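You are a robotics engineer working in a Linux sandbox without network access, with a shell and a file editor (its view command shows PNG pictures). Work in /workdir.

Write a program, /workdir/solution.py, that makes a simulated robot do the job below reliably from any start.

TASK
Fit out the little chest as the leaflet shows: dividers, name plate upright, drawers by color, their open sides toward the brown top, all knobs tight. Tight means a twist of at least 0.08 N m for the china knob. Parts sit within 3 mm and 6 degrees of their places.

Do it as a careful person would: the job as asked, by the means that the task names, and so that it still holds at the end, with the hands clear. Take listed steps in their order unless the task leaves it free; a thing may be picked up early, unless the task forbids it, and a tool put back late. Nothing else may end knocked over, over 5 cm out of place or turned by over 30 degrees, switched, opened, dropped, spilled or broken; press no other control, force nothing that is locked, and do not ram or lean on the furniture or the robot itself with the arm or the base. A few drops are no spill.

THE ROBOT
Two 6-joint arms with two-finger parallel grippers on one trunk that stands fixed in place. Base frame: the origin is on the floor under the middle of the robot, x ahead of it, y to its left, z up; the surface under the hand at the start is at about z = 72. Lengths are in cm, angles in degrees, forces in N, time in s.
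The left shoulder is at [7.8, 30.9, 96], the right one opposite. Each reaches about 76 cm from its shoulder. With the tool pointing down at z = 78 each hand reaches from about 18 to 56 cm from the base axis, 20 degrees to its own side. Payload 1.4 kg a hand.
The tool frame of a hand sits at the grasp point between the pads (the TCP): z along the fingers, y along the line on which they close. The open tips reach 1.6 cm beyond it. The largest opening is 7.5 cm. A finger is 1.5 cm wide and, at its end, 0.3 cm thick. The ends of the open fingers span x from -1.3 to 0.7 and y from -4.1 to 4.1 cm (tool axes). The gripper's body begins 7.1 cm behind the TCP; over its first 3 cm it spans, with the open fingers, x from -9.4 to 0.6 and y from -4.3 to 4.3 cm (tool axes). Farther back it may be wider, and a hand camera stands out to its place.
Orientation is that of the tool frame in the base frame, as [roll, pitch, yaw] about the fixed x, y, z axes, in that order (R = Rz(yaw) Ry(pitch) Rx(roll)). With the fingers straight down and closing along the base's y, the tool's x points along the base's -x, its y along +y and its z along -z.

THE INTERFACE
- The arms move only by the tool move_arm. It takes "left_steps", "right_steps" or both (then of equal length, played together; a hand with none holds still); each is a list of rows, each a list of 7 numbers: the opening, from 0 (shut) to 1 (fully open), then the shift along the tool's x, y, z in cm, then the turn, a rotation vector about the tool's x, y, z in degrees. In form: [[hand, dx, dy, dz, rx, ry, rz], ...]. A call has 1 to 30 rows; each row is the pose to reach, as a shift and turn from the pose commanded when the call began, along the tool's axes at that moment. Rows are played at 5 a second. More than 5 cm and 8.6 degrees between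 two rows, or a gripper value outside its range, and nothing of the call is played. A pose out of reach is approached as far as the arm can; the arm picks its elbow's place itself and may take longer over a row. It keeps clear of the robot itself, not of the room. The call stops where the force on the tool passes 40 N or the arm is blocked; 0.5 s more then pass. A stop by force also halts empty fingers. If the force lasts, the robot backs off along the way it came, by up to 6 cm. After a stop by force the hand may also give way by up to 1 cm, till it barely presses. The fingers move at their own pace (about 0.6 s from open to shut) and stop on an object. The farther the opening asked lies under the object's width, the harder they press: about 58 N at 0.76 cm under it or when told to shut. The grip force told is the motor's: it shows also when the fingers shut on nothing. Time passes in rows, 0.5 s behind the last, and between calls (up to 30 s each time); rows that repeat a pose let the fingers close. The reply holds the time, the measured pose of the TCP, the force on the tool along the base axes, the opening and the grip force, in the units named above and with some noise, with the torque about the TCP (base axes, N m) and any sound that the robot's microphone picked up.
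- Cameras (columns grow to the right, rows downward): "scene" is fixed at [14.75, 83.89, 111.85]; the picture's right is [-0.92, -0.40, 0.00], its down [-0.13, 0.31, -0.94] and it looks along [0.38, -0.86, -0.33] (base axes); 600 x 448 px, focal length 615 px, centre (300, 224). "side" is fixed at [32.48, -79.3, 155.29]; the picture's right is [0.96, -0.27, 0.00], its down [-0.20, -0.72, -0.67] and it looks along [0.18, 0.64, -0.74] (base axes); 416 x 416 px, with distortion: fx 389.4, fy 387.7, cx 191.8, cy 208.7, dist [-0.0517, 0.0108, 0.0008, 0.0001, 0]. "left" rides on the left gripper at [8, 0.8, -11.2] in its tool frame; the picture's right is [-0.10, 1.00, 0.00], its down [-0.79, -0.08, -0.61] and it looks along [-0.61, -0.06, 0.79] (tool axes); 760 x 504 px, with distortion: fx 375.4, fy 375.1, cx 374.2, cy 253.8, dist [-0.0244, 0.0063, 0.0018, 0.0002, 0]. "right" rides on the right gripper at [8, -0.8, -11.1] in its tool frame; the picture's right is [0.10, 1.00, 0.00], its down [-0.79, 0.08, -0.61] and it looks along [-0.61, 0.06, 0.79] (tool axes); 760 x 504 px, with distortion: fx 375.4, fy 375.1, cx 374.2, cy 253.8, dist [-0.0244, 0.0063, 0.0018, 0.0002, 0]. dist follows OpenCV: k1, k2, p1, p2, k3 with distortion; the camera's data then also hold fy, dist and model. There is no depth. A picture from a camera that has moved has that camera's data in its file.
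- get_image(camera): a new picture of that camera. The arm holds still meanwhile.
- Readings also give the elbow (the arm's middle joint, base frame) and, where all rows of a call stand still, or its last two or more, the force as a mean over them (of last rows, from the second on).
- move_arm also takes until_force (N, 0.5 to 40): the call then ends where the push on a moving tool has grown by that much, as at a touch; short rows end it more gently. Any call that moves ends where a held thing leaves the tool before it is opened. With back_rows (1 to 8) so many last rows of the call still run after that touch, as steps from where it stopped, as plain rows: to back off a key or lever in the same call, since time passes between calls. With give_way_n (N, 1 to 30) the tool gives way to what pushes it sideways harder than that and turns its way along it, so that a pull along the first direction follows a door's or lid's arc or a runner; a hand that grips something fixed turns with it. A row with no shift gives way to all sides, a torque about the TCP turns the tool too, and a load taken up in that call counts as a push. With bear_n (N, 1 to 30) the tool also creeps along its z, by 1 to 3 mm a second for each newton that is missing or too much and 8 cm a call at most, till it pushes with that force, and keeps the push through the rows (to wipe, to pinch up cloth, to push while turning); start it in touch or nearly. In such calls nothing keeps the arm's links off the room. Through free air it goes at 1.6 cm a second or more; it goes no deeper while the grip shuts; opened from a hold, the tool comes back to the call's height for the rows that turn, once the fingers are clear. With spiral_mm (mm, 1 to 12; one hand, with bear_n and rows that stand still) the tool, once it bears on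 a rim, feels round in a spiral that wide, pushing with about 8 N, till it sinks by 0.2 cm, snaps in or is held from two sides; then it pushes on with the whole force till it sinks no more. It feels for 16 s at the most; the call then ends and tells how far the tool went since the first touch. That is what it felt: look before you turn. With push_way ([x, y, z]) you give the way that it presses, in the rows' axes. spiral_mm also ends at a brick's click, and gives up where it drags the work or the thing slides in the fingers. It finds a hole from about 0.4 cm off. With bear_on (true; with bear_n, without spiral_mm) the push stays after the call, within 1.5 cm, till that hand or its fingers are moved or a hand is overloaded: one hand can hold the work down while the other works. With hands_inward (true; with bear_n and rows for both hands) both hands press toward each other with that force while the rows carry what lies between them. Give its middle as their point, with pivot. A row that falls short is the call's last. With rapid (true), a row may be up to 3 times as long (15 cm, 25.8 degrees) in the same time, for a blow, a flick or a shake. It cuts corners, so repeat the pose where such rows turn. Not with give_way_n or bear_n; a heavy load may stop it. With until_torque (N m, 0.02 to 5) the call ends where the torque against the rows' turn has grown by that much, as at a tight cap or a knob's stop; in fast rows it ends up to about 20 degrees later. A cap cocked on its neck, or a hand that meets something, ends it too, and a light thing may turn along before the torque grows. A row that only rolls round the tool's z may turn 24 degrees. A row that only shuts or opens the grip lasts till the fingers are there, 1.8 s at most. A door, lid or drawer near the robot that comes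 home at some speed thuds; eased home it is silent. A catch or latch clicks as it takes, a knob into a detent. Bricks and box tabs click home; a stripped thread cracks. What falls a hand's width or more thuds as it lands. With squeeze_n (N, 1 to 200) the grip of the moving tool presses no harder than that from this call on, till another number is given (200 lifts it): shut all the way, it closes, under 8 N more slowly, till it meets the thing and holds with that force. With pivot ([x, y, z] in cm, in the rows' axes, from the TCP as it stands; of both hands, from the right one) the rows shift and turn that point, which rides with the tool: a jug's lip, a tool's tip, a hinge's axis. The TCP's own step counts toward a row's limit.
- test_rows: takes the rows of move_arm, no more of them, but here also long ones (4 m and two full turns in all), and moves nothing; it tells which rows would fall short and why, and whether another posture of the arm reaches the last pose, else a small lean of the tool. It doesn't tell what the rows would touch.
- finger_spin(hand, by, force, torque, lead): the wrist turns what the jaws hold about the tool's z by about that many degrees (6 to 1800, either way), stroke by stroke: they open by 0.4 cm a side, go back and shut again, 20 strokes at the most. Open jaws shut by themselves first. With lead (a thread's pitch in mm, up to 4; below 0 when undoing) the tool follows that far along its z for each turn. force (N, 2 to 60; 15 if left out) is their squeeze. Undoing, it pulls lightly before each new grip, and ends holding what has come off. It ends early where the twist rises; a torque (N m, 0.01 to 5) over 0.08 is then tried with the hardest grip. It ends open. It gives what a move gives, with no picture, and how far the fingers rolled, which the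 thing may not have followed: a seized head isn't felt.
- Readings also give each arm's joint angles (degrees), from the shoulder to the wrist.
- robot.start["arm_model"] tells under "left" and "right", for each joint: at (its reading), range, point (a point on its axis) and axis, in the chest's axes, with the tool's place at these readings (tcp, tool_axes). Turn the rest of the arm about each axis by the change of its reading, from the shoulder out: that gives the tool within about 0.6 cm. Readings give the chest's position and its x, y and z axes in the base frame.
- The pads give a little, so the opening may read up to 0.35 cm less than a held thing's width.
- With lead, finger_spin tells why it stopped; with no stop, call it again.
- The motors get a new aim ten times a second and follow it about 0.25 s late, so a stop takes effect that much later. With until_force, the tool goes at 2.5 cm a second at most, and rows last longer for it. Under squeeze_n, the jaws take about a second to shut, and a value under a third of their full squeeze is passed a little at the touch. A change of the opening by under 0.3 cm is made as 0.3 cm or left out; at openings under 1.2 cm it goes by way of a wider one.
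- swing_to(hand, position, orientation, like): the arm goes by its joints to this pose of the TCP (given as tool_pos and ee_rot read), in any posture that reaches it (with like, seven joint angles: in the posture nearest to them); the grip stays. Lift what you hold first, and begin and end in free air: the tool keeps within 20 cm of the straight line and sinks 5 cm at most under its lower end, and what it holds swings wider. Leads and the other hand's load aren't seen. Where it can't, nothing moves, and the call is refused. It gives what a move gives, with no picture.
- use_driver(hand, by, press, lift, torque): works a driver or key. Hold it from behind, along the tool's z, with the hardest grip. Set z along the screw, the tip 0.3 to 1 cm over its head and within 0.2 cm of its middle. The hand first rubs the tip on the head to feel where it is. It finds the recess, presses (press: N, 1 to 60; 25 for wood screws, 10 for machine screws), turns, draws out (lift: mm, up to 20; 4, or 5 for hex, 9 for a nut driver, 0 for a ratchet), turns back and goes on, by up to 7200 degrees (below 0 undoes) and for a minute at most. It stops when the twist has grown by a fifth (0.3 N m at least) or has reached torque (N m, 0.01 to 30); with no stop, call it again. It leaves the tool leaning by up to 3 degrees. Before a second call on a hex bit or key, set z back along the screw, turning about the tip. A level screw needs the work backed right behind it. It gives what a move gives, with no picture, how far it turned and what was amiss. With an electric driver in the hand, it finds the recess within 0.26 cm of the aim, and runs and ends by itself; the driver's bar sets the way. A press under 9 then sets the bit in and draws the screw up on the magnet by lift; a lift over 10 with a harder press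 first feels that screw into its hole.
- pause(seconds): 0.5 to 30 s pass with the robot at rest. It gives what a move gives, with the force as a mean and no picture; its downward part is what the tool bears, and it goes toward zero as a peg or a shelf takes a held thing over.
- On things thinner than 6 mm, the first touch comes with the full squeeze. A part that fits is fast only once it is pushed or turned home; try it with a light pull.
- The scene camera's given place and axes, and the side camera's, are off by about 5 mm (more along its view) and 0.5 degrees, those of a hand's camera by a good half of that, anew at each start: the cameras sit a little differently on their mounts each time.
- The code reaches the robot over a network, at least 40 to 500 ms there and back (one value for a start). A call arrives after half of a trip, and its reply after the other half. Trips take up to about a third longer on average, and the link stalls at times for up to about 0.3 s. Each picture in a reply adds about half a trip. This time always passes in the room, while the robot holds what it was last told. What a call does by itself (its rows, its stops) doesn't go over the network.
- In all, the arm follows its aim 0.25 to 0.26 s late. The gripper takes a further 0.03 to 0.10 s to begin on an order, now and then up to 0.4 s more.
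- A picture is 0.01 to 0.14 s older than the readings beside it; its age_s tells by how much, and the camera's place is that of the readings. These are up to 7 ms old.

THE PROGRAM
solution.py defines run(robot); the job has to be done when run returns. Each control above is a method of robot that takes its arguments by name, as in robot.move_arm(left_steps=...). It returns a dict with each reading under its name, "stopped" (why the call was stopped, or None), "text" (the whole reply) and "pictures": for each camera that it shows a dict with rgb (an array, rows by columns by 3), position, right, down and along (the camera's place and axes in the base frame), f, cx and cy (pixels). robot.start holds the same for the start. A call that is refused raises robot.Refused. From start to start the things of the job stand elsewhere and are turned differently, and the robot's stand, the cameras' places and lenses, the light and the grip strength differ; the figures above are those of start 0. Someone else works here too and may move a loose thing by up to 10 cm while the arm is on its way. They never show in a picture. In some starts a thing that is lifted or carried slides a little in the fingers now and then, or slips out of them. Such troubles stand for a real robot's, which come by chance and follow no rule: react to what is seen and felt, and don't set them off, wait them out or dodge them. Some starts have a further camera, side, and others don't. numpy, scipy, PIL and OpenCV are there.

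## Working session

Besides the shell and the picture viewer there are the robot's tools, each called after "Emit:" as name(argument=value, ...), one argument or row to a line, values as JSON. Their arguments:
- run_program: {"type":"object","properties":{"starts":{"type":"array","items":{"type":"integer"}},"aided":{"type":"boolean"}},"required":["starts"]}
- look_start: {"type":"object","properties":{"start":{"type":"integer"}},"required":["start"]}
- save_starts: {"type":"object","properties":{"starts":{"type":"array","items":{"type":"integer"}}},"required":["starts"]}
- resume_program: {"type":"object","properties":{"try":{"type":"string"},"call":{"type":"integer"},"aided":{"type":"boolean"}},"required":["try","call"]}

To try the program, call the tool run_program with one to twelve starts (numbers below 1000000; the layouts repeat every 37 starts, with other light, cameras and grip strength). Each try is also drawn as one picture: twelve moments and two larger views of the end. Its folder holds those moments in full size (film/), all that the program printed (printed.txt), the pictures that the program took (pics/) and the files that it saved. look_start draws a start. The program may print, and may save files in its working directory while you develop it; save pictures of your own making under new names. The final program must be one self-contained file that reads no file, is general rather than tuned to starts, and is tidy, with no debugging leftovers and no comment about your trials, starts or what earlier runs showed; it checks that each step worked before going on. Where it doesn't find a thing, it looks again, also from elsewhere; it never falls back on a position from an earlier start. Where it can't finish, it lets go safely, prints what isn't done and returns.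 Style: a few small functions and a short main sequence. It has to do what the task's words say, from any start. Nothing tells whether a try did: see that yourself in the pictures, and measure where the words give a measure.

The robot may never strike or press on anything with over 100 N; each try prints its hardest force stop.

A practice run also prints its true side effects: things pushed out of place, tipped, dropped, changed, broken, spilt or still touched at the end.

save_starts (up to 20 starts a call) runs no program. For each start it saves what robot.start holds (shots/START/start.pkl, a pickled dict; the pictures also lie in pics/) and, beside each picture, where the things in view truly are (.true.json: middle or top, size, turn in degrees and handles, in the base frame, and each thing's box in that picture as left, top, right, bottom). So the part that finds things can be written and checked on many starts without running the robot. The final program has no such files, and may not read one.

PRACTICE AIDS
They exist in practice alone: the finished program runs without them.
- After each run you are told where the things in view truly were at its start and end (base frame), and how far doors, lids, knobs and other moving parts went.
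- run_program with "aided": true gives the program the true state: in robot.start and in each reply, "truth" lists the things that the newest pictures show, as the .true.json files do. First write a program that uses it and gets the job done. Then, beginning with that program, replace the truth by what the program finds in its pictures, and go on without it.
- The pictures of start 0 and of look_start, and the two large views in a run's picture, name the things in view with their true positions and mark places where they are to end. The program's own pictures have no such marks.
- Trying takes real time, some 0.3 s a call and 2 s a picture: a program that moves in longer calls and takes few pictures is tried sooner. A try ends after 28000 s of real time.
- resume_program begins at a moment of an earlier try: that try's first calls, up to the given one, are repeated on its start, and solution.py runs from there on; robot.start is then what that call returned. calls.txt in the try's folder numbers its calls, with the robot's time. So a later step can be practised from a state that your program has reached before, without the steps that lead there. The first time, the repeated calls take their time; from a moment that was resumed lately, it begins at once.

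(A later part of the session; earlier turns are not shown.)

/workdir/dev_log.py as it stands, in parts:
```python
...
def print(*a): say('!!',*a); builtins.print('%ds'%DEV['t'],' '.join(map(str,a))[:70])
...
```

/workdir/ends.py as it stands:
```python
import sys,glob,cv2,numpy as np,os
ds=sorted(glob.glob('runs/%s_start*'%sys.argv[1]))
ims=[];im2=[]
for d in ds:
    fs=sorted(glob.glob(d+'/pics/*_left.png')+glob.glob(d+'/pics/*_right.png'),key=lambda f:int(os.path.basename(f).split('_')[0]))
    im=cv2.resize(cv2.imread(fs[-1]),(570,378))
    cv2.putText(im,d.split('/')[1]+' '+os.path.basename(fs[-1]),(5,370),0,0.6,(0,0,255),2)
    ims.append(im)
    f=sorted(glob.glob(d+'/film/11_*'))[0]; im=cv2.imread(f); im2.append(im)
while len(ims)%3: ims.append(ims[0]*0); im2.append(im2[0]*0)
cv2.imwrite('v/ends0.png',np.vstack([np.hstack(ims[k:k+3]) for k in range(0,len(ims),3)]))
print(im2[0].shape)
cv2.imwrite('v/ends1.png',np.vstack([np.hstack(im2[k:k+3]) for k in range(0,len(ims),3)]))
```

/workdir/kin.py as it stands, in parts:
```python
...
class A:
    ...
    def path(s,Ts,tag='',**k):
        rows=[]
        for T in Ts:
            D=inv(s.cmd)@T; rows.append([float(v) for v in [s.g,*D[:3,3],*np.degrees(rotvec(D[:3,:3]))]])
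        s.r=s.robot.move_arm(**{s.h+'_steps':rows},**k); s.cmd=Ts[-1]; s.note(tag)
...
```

Emit:
run_program(
  starts=[228,230,231,236,238,239,243,246,249,254],
)

```text
start 228: the program ran to its end; ended at 3277 s after 1460 calls; force stops 0; side effects: none; picture: runs/045_start228/film.png
truly, at the start (base frame, cm): little chest frame middle [53.6, 4.9, 74.9], turned 84.0 degrees; long divider middle [67.7, -27.4, 75.1], turned -92.0 degrees; short divider middle [57.9, -30.6, 75.1], turned -2.0 degrees; short divider middle [57.8, -35.9, 75.1], turned -2.0 degrees; name plate middle [48.9, -38.3, 73.3], turned 97.0 degrees; red mini drawer middle [57.8, 29.8, 76.0], turned -95.0 degrees; yellow mini drawer middle [69.2, 39.3, 76.0], turned -137.0 degrees; green mini drawer middle [46.4, 36.6, 76.0], turned 170.0 degrees; pink mini drawer middle [66.0, 21.8, 75.8], turned -102.0 degrees; teal mini drawer middle [54.9, 38.6, 76.0], turned 75.0 degrees; grey mini drawer middle [39.1, 20.7, 75.1], turned 69.0 degrees; china knob middle [61.0, -9.3, 73.2], turned 103.0 degrees; china knob middle [61.3, -21.8, 74.1], turned 107.0 degrees; china knob middle [55.1, -9.2, 73.2], turned -80.0 degrees; china knob middle [51.3, -26.7, 74.1], turned -109.0 degrees; china knob middle [38.9, -13.3, 73.2], turned -32.0 degrees
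truly, at the end (base frame, cm): little chest frame middle [43.9, 4.5, 74.9], turned 82.0 degrees; long divider middle [44.6, 4.4, 74.8], turned -98.0 degrees; short divider middle [44.3, 1.4, 74.8], turned -8.0 degrees; short divider middle [45.0, 7.3, 74.8], turned -8.0 degrees; name plate middle [37.9, 5.2, 77.6], turned 82.0 degrees; red mini drawer middle [41.4, -1.1, 76.0], turned 82.0 degrees; yellow mini drawer middle [42.1, 4.7, 76.0], turned 83.0 degrees; green mini drawer middle [42.9, 10.5, 76.0], turned 83.0 degrees; pink mini drawer middle [46.4, -1.8, 76.0], turned 84.0 degrees; teal mini drawer middle [47.1, 4.0, 76.0], turned 84.0 degrees; grey mini drawer middle [47.9, 9.8, 76.0], turned 84.0 degrees; china knob middle [42.9, 10.5, 79.4], turned -55.0 degrees; china knob middle [47.1, 4.0, 79.4], turned 20.0 degrees; china knob middle [41.4, -1.1, 79.4], turned 49.0 degrees; china knob middle [47.9, 9.8, 79.4], turned -109.0 degrees; china knob middle [42.2, 4.7, 79.4], turned 40.0 degrees
yellow drawer: it isn't home
green drawer: stopped in row 7 (left hand): the held thing left the tool; the commanded pose is now the measured one
grey drawer: stopped in row 1 (left hand): the held thing left the tool; the commanded pose is now the measured one
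The chest is fitted out.

start 230: the program ran to its end; ended at 2545 s after 1124 calls; force stops 0; side effects: none; picture: runs/045_start230/film.png
truly, at the start (base frame, cm): little chest frame middle [53.4, -0.2, 74.9], turned -39.0 degrees; long divider middle [63.0, -33.0, 75.1], turned -88.0 degrees; short divider middle [53.4, -36.8, 75.1], turned 2.0 degrees; short divider middle [53.6, -42.1, 75.1], turned 2.0 degrees; name plate middle [39.4, -36.9, 73.4], turned -133.0 degrees; red mini drawer middle [52.8, 23.6, 76.0], turned -92.0 degrees; yellow mini drawer middle [63.9, 42.4, 75.5], turned 21.0 degrees; green mini drawer middle [37.3, 33.6, 75.7], turned -164.0 degrees; pink mini drawer middle [61.8, 23.3, 76.0], turned -92.0 degrees; teal mini drawer middle [53.2, 33.6, 76.0], turned 88.0 degrees; grey mini drawer middle [43.8, 23.9, 76.0], turned -92.0 degrees; china knob middle [56.1, -18.6, 73.2], turned 36.0 degrees; china knob middle [53.8, -32.9, 74.1], turned -124.0 degrees; china knob middle [45.2, -18.8, 73.2], turned -76.0 degrees; china knob middle [48.5, -31.3, 74.1], turned -141.0 degrees; china knob middle [35.5, -18.2, 73.2], turned -151.0 degrees
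truly, at the end (base frame, cm): little chest frame middle [40.0, -3.1, 74.9], turned -82.0 degrees; long divider middle [39.3, -3.2, 74.8], turned 98.0 degrees; short divider middle [38.9, -0.2, 74.8], turned 8.0 degrees; short divider middle [39.7, -6.0, 74.8], turned 8.0 degrees; name plate middle [46.1, -2.2, 77.6], turned -82.0 degrees; red mini drawer middle [41.0, 3.0, 76.0], turned -82.0 degrees; yellow mini drawer middle [41.8, -2.8, 76.0], turned -82.0 degrees; green mini drawer middle [42.6, -8.6, 76.0], turned -82.0 degrees; pink mini drawer middle [36.0, 2.3, 76.0], turned -81.0 degrees; teal mini drawer middle [36.8, -3.5, 76.0], turned -81.0 degrees; grey mini drawer middle [37.5, -9.4, 76.0], turned -81.0 degrees; china knob middle [42.6, -8.6, 79.4], turned 154.0 degrees; china knob middle [36.9, -3.5, 79.4], turned 40.0 degrees; china knob middle [41.8, -2.8, 79.4], turned 67.0 degrees; china knob middle [37.5, -9.4, 79.4], turned 3.0 degrees; china knob middle [40.9, 3.0, 79.4], turned 76.0 degrees
The chest is fitted out.

start 231: the program ran to its end; ended at 3053 s after 1356 calls; force stops 0; side effects: none; picture: runs/045_start231/film.png
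truly, at the start (base frame, cm): little chest frame middle [54.7, 9.1, 74.9], turned 172.0 degrees; long divider middle [63.6, -22.0, 75.1], turned -86.0 degrees; short divider middle [54.1, -26.1, 75.1], turned 4.0 degrees; short divider middle [54.4, -31.4, 75.1], turned 4.0 degrees; name plate middle [44.4, -31.6, 73.4], turned -115.0 degrees; red mini drawer middle [51.5, 33.5, 76.0], turned -90.0 degrees; yellow mini drawer middle [62.6, 40.1, 76.0], turned 125.0 degrees; green mini drawer middle [41.5, 38.4, 76.0], turned -148.0 degrees; pink mini drawer middle [59.2, 24.4, 75.5], turned 113.0 degrees; teal mini drawer middle [51.5, 43.5, 76.0], turned 90.0 degrees; grey mini drawer middle [34.0, 25.8, 75.1], turned 111.0 degrees; china knob middle [53.5, -6.3, 73.2], turned 74.0 degrees; china knob middle [54.4, -22.2, 74.1], turned -18.0 degrees; china knob middle [42.1, -4.2, 73.2], turned -33.0 degrees; china knob middle [47.4, -22.0, 74.1], turned 27.0 degrees; china knob middle [34.6, -9.0, 73.2], turned 26.0 degrees
truly, at the end (base frame, cm): little chest frame middle [41.5, 7.7, 74.9], turned -173.0 degrees; long divider middle [41.4, 8.4, 74.8], turned -173.0 degrees; short divider middle [44.4, 8.8, 74.8], turned 97.0 degrees; short divider middle [38.5, 8.1, 74.8], turned 97.0 degrees; name plate middle [42.3, 1.6, 77.6], turned -172.0 degrees; red mini drawer middle [47.6, 6.6, 76.0], turned -173.0 degrees; yellow mini drawer middle [41.7, 5.9, 76.0], turned -173.0 degrees; green mini drawer middle [35.9, 5.1, 76.0], turned -173.0 degrees; pink mini drawer middle [47.0, 11.7, 76.0], turned -172.0 degrees; teal mini drawer middle [41.2, 10.9, 76.0], turned -172.0 degrees; grey mini drawer middle [35.3, 10.2, 76.0], turned -171.0 degrees; china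 knob middle [47.0, 11.7, 79.4], turned -130.0 degrees; china knob middle [35.3, 10.2, 79.4], turned 148.0 degrees; china knob middle [47.5, 6.7, 79.4], turned 118.0 degrees; china knob middle [41.2, 10.8, 79.4], turned -99.0 degrees; china knob middle [35.9, 5.2, 79.4], turned 128.0 degrees
teal drawer: it isn't where it was
The chest is fitted out.

start 236: the program ran to its end; ended at 2876 s after 1326 calls; force stops 0; side effects: none; picture: runs/045_start236/film.png
truly, at the start (base frame, cm): little chest frame middle [47.9, 15.0, 74.9], turned -18.0 degrees; long divider middle [58.2, -17.8, 75.1], turned -91.0 degrees; short divider middle [48.5, -21.2, 75.1], turned -1.0 degrees; short divider middle [48.4, -26.5, 75.1], turned -1.0 degrees; name plate middle [41.9, -35.6, 72.5], turned -104.0 degrees; red mini drawer middle [46.5, 38.5, 76.0], turned -90.0 degrees; yellow mini drawer middle [53.3, 51.5, 76.0], turned -85.0 degrees; green mini drawer middle [39.8, 58.1, 75.1], turned 159.0 degrees; pink mini drawer middle [57.6, 27.3, 74.4], turned 17.0 degrees; teal mini drawer middle [46.5, 48.5, 76.0], turned 90.0 degrees; grey mini drawer middle [36.4, 42.1, 76.0], turned 9.0 degrees; china knob middle [50.5, -3.0, 73.2], turned -2.0 degrees; china knob middle [51.2, -12.3, 74.1], turned -140.0 degrees; china knob middle [42.6, -2.6, 73.2], turned -144.0 degrees; china knob middle [45.6, -13.4, 74.1], turned -154.0 degrees; china knob middle [37.6, -2.7, 73.2], turned 104.0 degrees
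truly, at the end (base frame, cm): little chest frame middle [37.8, 9.5, 74.9], turned -2.0 degrees; long divider middle [37.8, 8.8, 74.8], turned 178.0 degrees; short divider middle [34.8, 8.9, 74.8], turned 88.0 degrees; short divider middle [40.7, 8.7, 74.8], turned 88.0 degrees; name plate middle [38.0, 15.7, 77.6], turned -2.0 degrees; red mini drawer middle [32.0, 11.6, 76.0], turned -2.0 degrees; yellow mini drawer middle [37.9, 11.3, 76.0], turned -2.0 degrees; green mini drawer middle [43.8, 11.1, 76.0], turned -2.0 degrees; pink mini drawer middle [31.8, 6.5, 76.0], turned -1.0 degrees; teal mini drawer middle [37.6, 6.3, 76.0], turned -1.0 degrees; grey mini drawer middle [43.5, 6.0, 76.0], turned 0.0 degrees; china knob middle [43.7, 11.1, 79.4], turned 28.0 degrees; china knob middle [43.5, 6.0, 79.4], turned -69.0 degrees; china knob middle [37.9, 11.3, 79.4], turned 28.0 degrees; china knob middle [37.6, 6.3, 79.4], turned -1.0 degrees; china knob middle [32.0, 11.5, 79.4], turned -100.0 degrees
name plate: it isn't where it was
The chest is fitted out.

start 238: the program ran to its end; ended at 2718 s after 1219 calls; force stops 0; side effects: none; picture: runs/045_start238/film.png
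truly, at the start (base frame, cm): little chest frame middle [47.1, -4.3, 74.9], turned -114.0 degrees; long divider middle [58.0, -37.7, 75.1], turned -90.0 degrees; short divider middle [48.3, -41.1, 75.1], turned 0.0 degrees; short divider middle [48.3, -46.4, 75.1], turned 0.0 degrees; name plate middle [38.3, -48.3, 73.4], turned 62.0 degrees; red mini drawer middle [48.1, 18.4, 76.0], turned -90.0 degrees; yellow mini drawer middle [66.0, 35.1, 75.1], turned 171.0 degrees; green mini drawer middle [39.0, 37.2, 75.5], turned -176.0 degrees; pink mini drawer middle [55.1, 21.5, 76.0], turned 7.0 degrees; teal mini drawer middle [48.1, 28.4, 76.0], turned 90.0 degrees; grey mini drawer middle [33.1, 23.3, 75.8], turned -147.0 degrees; china knob middle [49.6, -26.7, 74.1], turned -18.0 degrees; china knob middle [49.9, -37.0, 74.1], turned 129.0 degrees; china knob middle [38.4, -21.3, 73.2], turned -130.0 degrees; china knob middle [41.4, -36.4, 74.1], turned 76.0 degrees; china knob middle [31.3, -16.2, 73.2], turned 70.0 degrees
truly, at the end (base frame, cm): little chest frame middle [39.6, -4.7, 74.9], turned -116.0 degrees; long divider middle [39.0, -4.4, 74.8], turned -116.0 degrees; short divider middle [40.3, -1.7, 74.8], turned -26.0 degrees; short divider middle [37.7, -7.0, 74.8], turned -26.0 degrees; name plate middle [45.1, -7.3, 77.6], turned -115.0 degrees; red mini drawer middle [43.8, -0.2, 76.0], turned -116.0 degrees; yellow mini drawer middle [41.3, -5.5, 76.0], turned -116.0 degrees; green mini drawer middle [38.7, -10.8, 76.0], turned -116.0 degrees; pink mini drawer middle [39.3, 2.0, 76.0], turned -115.0 degrees; teal mini drawer middle [36.7, -3.3, 76.0], turned -115.0 degrees; grey mini drawer middle [34.2, -8.6, 76.0], turned -114.0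 degrees; china knob middle [41.2, -5.5, 79.4], turned 125.0 degrees; china knob middle [36.8, -3.3, 79.4], turned -163.0 degrees; china knob middle [43.8, -0.2, 79.4], turned -5.0 degrees; china knob middle [39.3, 2.0, 79.4], turned -130.0 degrees; china knob middle [34.2, -8.6, 79.4], turned -132.0 degrees
pink drawer: the hand can't bring it over its seat
The chest is fitted out.

start 239: the program ran to its end; ended at 3172 s after 1488 calls; force stops 0; side effects: none; picture: runs/045_start239/film.png
truly, at the start (base frame, cm): little chest frame middle [42.9, 7.9, 74.9], turned -107.0 degrees; long divider middle [52.7, -21.5, 75.1], turned -90.0 degrees; short divider middle [43.0, -25.0, 75.1], turned 0.0 degrees; short divider middle [43.0, -30.3, 75.1], turned 0.0 degrees; name plate middle [36.0, -37.7, 72.5], turned 122.0 degrees; red mini drawer middle [39.6, 33.7, 76.0], turned -88.0 degrees; yellow mini drawer middle [48.3, 43.9, 76.0], turned 92.0 degrees; green mini drawer middle [26.4, 45.8, 76.0], turned -131.0 degrees; pink mini drawer middle [49.8, 26.3, 75.6], turned -172.0 degrees; teal mini drawer middle [40.2, 43.1, 76.0], turned -68.0 degrees; grey mini drawer middle [25.8, 35.9, 76.0], turned 167.0 degrees; china knob middle [46.5, -13.3, 74.1], turned 0.0 degrees; china knob middle [46.7, -17.8, 74.1], turned 37.0 degrees; china knob middle [39.4, -10.7, 74.1], turned 144.0 degrees; china knob middle [37.8, -18.7, 74.1], turned 131.0 degrees; china knob middle [33.4, -15.4, 74.1], turned 171.0 degrees
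truly, at the end (base frame, cm): little chest frame middle [33.1, 2.2, 74.9], turned -94.0 degrees; long divider middle [32.4, 2.2, 74.8], turned -94.0 degrees; short divider middle [32.6, 5.2, 74.8], turned -4.0 degrees; short divider middle [32.2, -0.7, 74.8], turned -4.0 degrees; name plate middle [39.2, 1.8, 77.6], turned -93.0 degrees; red mini drawer middle [35.3, 7.9, 76.0], turned -94.0 degrees; yellow mini drawer middle [34.9, 2.1, 76.0], turned -94.0 degrees; green mini drawer middle [34.6, -3.8, 76.0], turned -94.0 degrees; pink mini drawer middle [30.2, 8.3, 76.0], turned -92.0 degrees; teal mini drawer middle [29.8, 2.4, 76.0], turned -94.0 degrees; grey mini drawer middle [29.5, -3.5, 76.0], turned -92.0 degrees; china knob middle [34.5, -3.8, 79.4], turned 77.0 degrees; china knob middle [29.9, 2.4, 79.4], turned -159.0 degrees; china knob middle [35.3, 7.9, 79.4], turned 24.0 degrees; china knob middle [30.2, 8.3, 79.4], turned -62.0 degrees; china knob middle [34.9, 2.1, 79.4], turned -32.0 degrees
pink drawer: it doesn't go in
pink drawer: it doesn't go in
pink drawer: it doesn't go in
pink drawer: it doesn't go in
The chest is fitted out.

start 243: the program ran to its end; ended at 2717 s after 1231 calls; force stops 0; side effects: none; picture: runs/045_start243/film.png
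truly, at the start (base frame, cm): little chest frame middle [54.7, 0.5, 74.9], turned -64.0 degrees; long divider middle [62.7, -31.5, 75.1], turned -90.0 degrees; short divider middle [53.0, -35.0, 75.1], turned 0.0 degrees; short divider middle [53.0, -40.3, 75.1], turned 0.0 degrees; name plate middle [43.4, -41.0, 73.4], turned -65.0 degrees; red mini drawer middle [51.4, 23.4, 76.0], turned 93.0 degrees; yellow mini drawer middle [59.7, 28.5, 76.0], turned -154.0 degrees; green mini drawer middle [40.3, 36.3, 76.0], turned 73.0 degrees; pink mini drawer middle [62.9, 19.3, 76.0], turned -67.0 degrees; teal mini drawer middle [51.2, 31.8, 76.0], turned 90.0 degrees; grey mini drawer middle [35.1, 22.0, 75.6], turned 23.0 degrees; china knob middle [50.5, -16.2, 73.2], turned 12.0 degrees; china knob middle [56.5, -28.8, 74.1], turned 0.0 degrees; china knob middle [46.1, -20.9, 74.1], turned 7.0 degrees; china knob middle [52.7, -28.3, 74.1], turned -77.0 degrees; china knob middle [39.7, -12.2, 73.2], turned 92.0 degrees
truly, at the end (base frame, cm): little chest frame middle [41.3, 3.1, 74.9], turned -93.0 degrees; long divider middle [40.6, 3.1, 74.8], turned -93.0 degrees; short divider middle [40.7, 6.1, 74.8], turned -3.0 degrees; short divider middle [40.4, 0.2, 74.8], turned -3.0 degrees; name plate middle [47.4, 2.8, 77.6], turned -93.0 degrees; red mini drawer middle [43.4, 8.9, 76.0], turned -93.0 degrees; yellow mini drawer middle [43.1, 3.0, 76.0], turned -93.0 degrees; green mini drawer middle [42.8, -2.9, 76.0], turned -93.0 degrees; pink mini drawer middle [38.3, 9.2, 76.0], turned -92.0 degrees; teal mini drawer middle [38.0, 3.3, 76.0], turned -92.0 degrees; grey mini drawer middle [37.7, -2.6, 76.0], turned -91.0 degrees; china knob middle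 [43.0, 3.0, 79.4], turned 162.0 degrees; china knob middle [38.1, 3.3, 79.4], turned 157.0 degrees; china knob middle [42.7, -2.8, 79.4], turned 153.0 degrees; china knob middle [37.7, -2.6, 79.4], turned 51.0 degrees; china knob middle [43.4, 8.8, 79.4], turned -116.0 degrees
The chest is fitted out.

start 246: the program ran to its end; ended at 2760 s after 1166 calls; force stops 0; side effects: none; picture: runs/045_start246/film.png
truly, at the start (base frame, cm): little chest frame middle [44.7, 13.0, 74.9], turned 172.0 degrees; long divider middle [58.1, -20.4, 75.1], turned -85.0 degrees; short divider middle [48.7, -24.7, 75.1], turned 5.0 degrees; short divider middle [49.1, -30.0, 75.1], turned 5.0 degrees; name plate middle [31.6, -30.0, 73.0], turned -21.0 degrees; red mini drawer middle [46.5, 33.5, 76.0], turned -90.0 degrees; yellow mini drawer middle [55.9, 46.9, 76.0], turned -23.0 degrees; green mini drawer middle [30.3, 50.6, 75.1], turned 75.0 degrees; pink mini drawer middle [54.2, 36.1, 76.0], turned 5.0 degrees; teal mini drawer middle [46.5, 43.5, 76.0], turned 90.0 degrees; grey mini drawer middle [29.7, 29.2, 75.5], turned 86.0 degrees; china knob middle [50.0, -5.6, 73.2], turned -146.0 degrees; china knob middle [50.5, -19.2, 74.1], turned -110.0 degrees; china knob middle [38.9, -3.8, 73.2], turned 41.0 degrees; china knob middle [42.3, -16.4, 74.1], turned -26.0 degrees; china knob middle [33.7, 0.3, 73.2], turned 80.0 degrees
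truly, at the end (base frame, cm): little chest frame middle [36.3, 12.1, 74.9], turned 174.0 degrees; long divider middle [36.4, 12.8, 74.8], turned 174.0 degrees; short divider middle [39.3, 12.5, 74.8], turned 84.0 degrees; short divider middle [33.5, 13.2, 74.8], turned 84.0 degrees; name plate middle [35.6, 6.1, 77.6], turned 174.0 degrees; red mini drawer middle [41.9, 9.7, 76.0], turned 174.0 degrees; yellow mini drawer middle [36.1, 10.3, 76.0], turned 174.0 degrees; green mini drawer middle [30.2, 11.0, 76.0], turned 174.0 degrees; pink mini drawer middle [42.5, 14.7, 76.0], turned 175.0 degrees; teal mini drawer middle [36.7, 15.3, 76.0], turned 175.0 degrees; grey mini drawer middle [30.8, 16.0, 76.0], turned 176.0 degrees; china knob middle [30.3, 11.0, 79.4], turned 26.0 degrees; china knob middle [30.8, 16.0, 79.4], turned -45.0 degrees; china knob middle [36.1, 10.4, 79.4], turned 117.0 degrees; china knob middle [36.7, 15.3, 79.4], turned 45.0 degrees; china knob middle [41.9, 9.7, 79.4], turned -100.0 degrees
The chest is fitted out.

start 249: the program ran to its end; ended at 2794 s after 1209 calls; force stops 0; side effects: none; picture: runs/045_start249/film.png
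truly, at the start (base frame, cm): little chest frame middle [43.2, 13.6, 74.9], turned 177.0 degrees; long divider middle [57.7, -16.5, 75.1], turned -90.0 degrees; short divider middle [48.0, -20.0, 75.1], turned 0.0 degrees; short divider middle [48.0, -25.3, 75.1], turned 0.0 degrees; name plate middle [29.2, -11.0, 72.5], turned 113.0 degrees; red mini drawer middle [43.1, 38.9, 76.0], turned -97.0 degrees; yellow mini drawer middle [52.1, 49.7, 76.0], turned 47.0 degrees; green mini drawer middle [32.7, 55.7, 76.0], turned 73.0 degrees; pink mini drawer middle [44.8, 29.3, 75.5], turned 142.0 degrees; teal mini drawer middle [44.3, 48.8, 76.0], turned 83.0 degrees; grey mini drawer middle [25.8, 36.1, 75.3], turned 37.0 degrees; china knob middle [50.2, 0.3, 73.2], turned 56.0 degrees; china knob middle [51.5, -13.8, 74.1], turned 0.0 degrees; china knob middle [41.4, -0.2, 73.2], turned -5.0 degrees; china knob middle [47.0, -16.4, 74.1], turned 62.0 degrees; china knob middle [30.5, -0.6, 73.2], turned -76.0 degrees
truly, at the end (base frame, cm): little chest frame middle [36.0, 12.3, 74.9], turned 178.0 degrees; long divider middle [36.0, 13.0, 74.8], turned 178.0 degrees; short divider middle [39.0, 13.0, 74.8], turned 88.0 degrees; short divider middle [33.1, 13.2, 74.8], turned 88.0 degrees; name plate middle [35.8, 6.2, 77.6], turned 178.0 degrees; red mini drawer middle [41.8, 10.3, 76.0], turned 178.0 degrees; yellow mini drawer middle [35.9, 10.5, 76.0], turned 178.0 degrees; green mini drawer middle [30.0, 10.7, 76.0], turned 178.0 degrees; pink mini drawer middle [42.0, 15.4, 76.0], turned 179.0 degrees; teal mini drawer middle [36.1, 15.6, 76.0], turned 179.0 degrees; grey mini drawer middle [30.2, 15.8, 76.0], turned -180.0 degrees; china knob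 middle [30.1, 10.7, 79.4], turned -176.0 degrees; china knob middle [36.1, 15.5, 79.4], turned -165.0 degrees; china knob middle [41.8, 10.4, 79.4], turned 168.0 degrees; china knob middle [30.2, 15.8, 79.4], turned -139.0 degrees; china knob middle [35.9, 10.6, 79.4], turned 76.0 degrees
The chest is fitted out.

start 254: the program ran to its end; ended at 2770 s after 1252 calls; force stops 0; side effects: none; picture: runs/045_start254/film.png
truly, at the start (base frame, cm): little chest frame middle [45.9, 3.1, 74.9], turned 172.0 degrees; long divider middle [57.7, -26.5, 75.1], turned -90.0 degrees; short divider middle [48.0, -30.0, 75.1], turned 0.0 degrees; short divider middle [48.0, -35.3, 75.1], turned 0.0 degrees; name plate middle [33.0, -38.5, 73.2], turned -120.0 degrees; red mini drawer middle [49.8, 28.3, 76.0], turned -147.0 degrees; yellow mini drawer middle [57.3, 38.6, 76.0], turned 89.0 degrees; green mini drawer middle [29.6, 38.8, 74.4], turned 70.0 degrees; pink mini drawer middle [60.6, 20.2, 75.6], turned 51.0 degrees; teal mini drawer middle [48.3, 38.8, 76.0], turned 89.0 degrees; grey mini drawer middle [36.9, 21.3, 75.7], turned 63.0 degrees; china knob middle [51.5, -18.3, 74.1], turned 0.0 degrees; china knob middle [51.5, -23.8, 74.1], turned 0.0 degrees; china knob middle [47.1, -14.3, 73.0], turned 129.0 degrees; china knob middle [44.5, -23.8, 74.1], turned 0.0 degrees; china knob middle [30.8, -21.1, 73.2], turned 44.0 degrees
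truly, at the end (base frame, cm): little chest frame middle [39.6, 2.9, 74.9], turned 158.0 degrees; long divider middle [39.8, 3.5, 74.8], turned 158.0 degrees; short divider middle [42.6, 2.4, 74.8], turned 68.0 degrees; short divider middle [37.2, 4.6, 74.8], turned 68.0 degrees; name plate middle [37.4, -2.8, 77.6], turned 158.0 degrees; red mini drawer middle [44.4, -1.0, 76.0], turned 158.0 degrees; yellow mini drawer middle [38.9, 1.2, 76.0], turned 158.0 degrees; green mini drawer middle [33.4, 3.4, 76.0], turned 158.0 degrees; pink mini drawer middle [46.3, 3.7, 76.0], turned 159.0 degrees; teal mini drawer middle [40.8, 5.9, 76.0], turned 159.0 degrees; grey mini drawer middle [35.3, 8.1, 76.0], turned 160.0 degrees; china knob middle [38.9, 1.2, 79.4], turned 154.0 degrees; china knob middle [40.8, 5.8, 79.4], turned 162.0 degrees; china knob middle [44.4, -0.9, 79.4], turned 162.0 degrees; china knob middle [46.3, 3.7, 79.4], turned 76.0 degrees; china knob middle [33.5, 3.4, 79.4], turned -115.0 degrees
The chest is fitted out.
```

```bash
cd /workdir && python ends.py 045 && cmp solution.py runs/045_start228/solution.py && cp solution.py final_045.py && echo same
```

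```text
(400, 640, 3)
same
```

View /workdir/v/ends0.png

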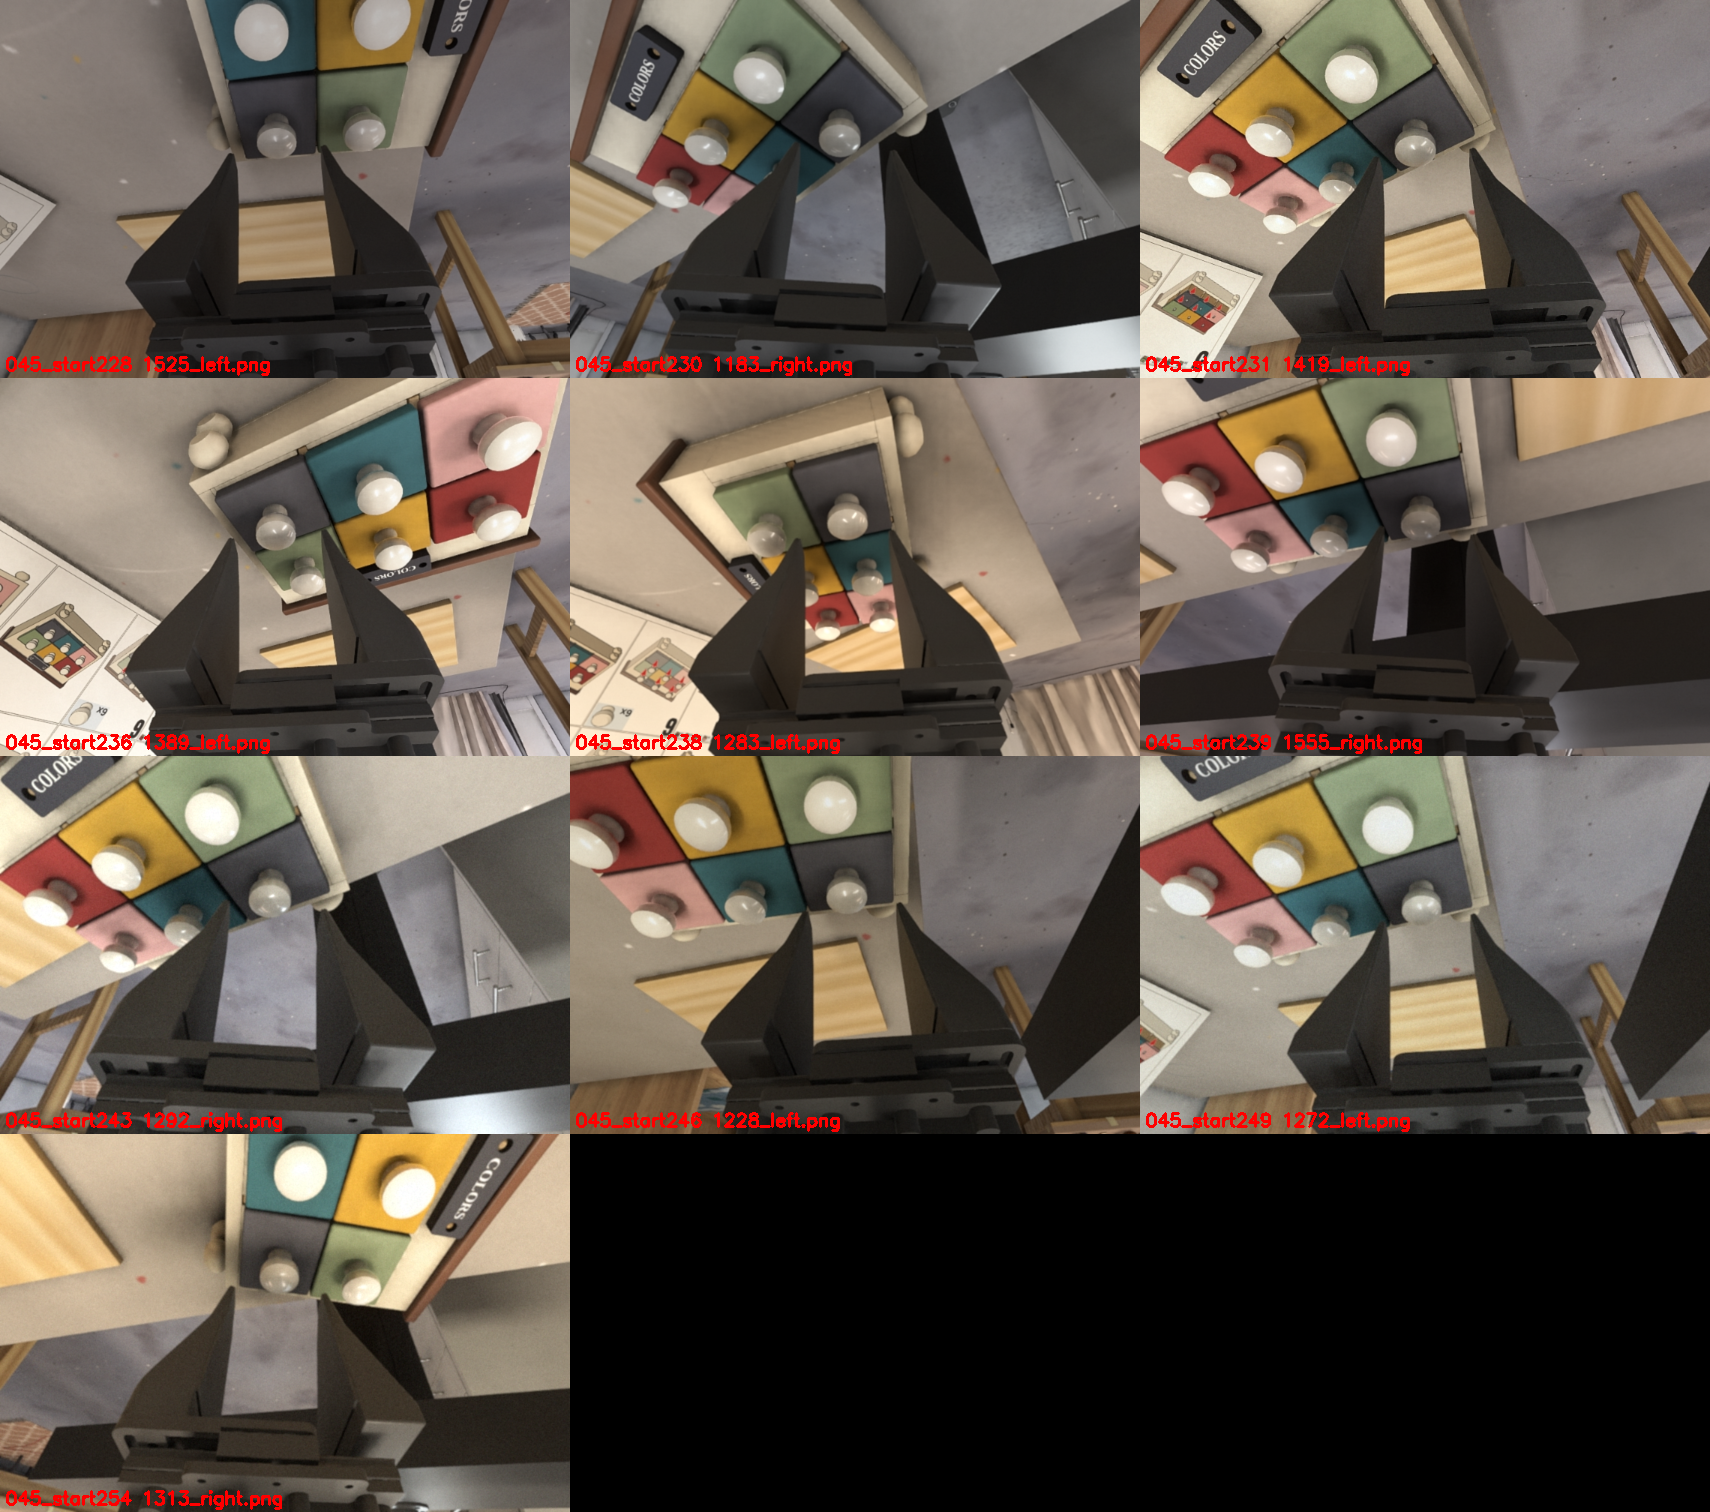

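View /workdir/v/ends1.png

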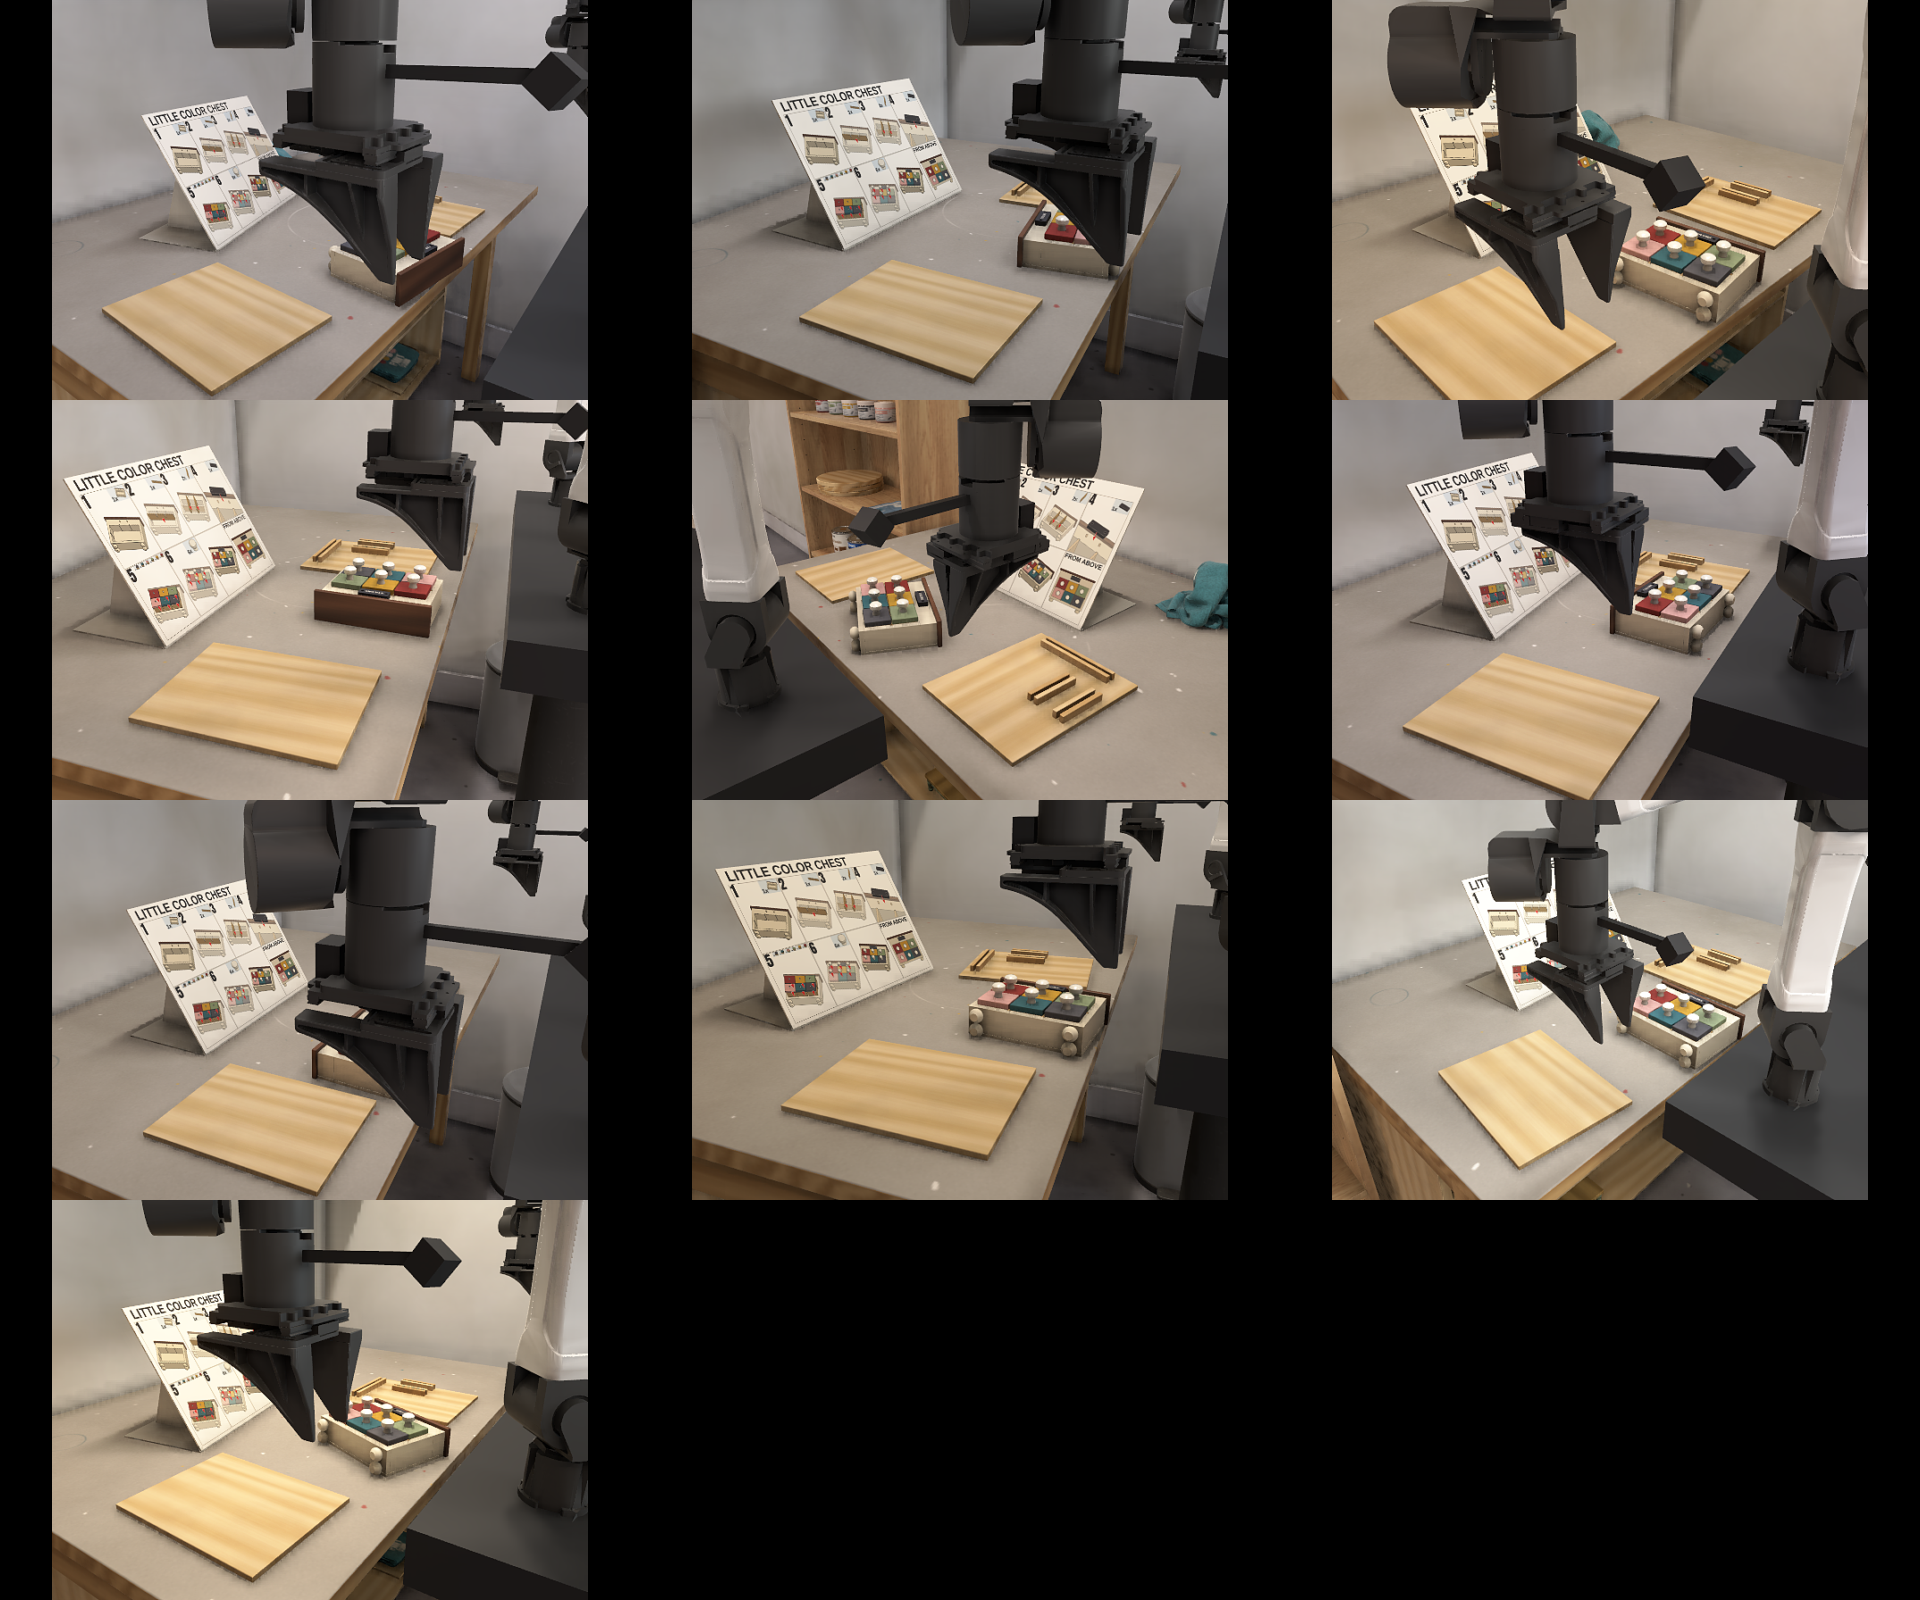

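```bash
cd /workdir && cat > pm.py <<'E'
import sys,glob,cv2,numpy as np,os
ims=[]; cols=int(sys.argv[1]); sc=float(sys.argv[2])
for run,idx in zip(sys.argv[3::2],sys.argv[4::2]):
    d='runs/'+run
    fs=sorted(glob.glob(d+'/pics/*_left.png')+glob.glob(d+'/pics/*_right.png'),key=lambda f:int(os.path.basename(f).split('_')[0]))
    print(run,len(fs))
    for i in eval(idx):
        im=cv2.resize(cv2.imread(fs[i])[::-1,::-1],None,fx=sc,fy=sc,interpolation=cv2.INTER_AREA)
        cv2.putText(im,'%s %d %s'%(run[9:],i,os.path.basename(fs[i])[:-4]),(3,14),0,0.5,(0,255,255),1); ims.append(im)
while len(ims)%cols: ims.append(ims[0]*0)
cv2.imwrite('v/m.png',np.vstack([np.hstack(ims[k:k+cols]) for k in range(0,len(ims),cols)]))
E
python pm.py 6 0.4 045_start228 "range(-44,-8,6)" 045_start230 "range(-40,-4,6)" 045_start239 "range(120,240,5)"
```

```text
045_start228 357
045_start230 276
045_start239 378
```

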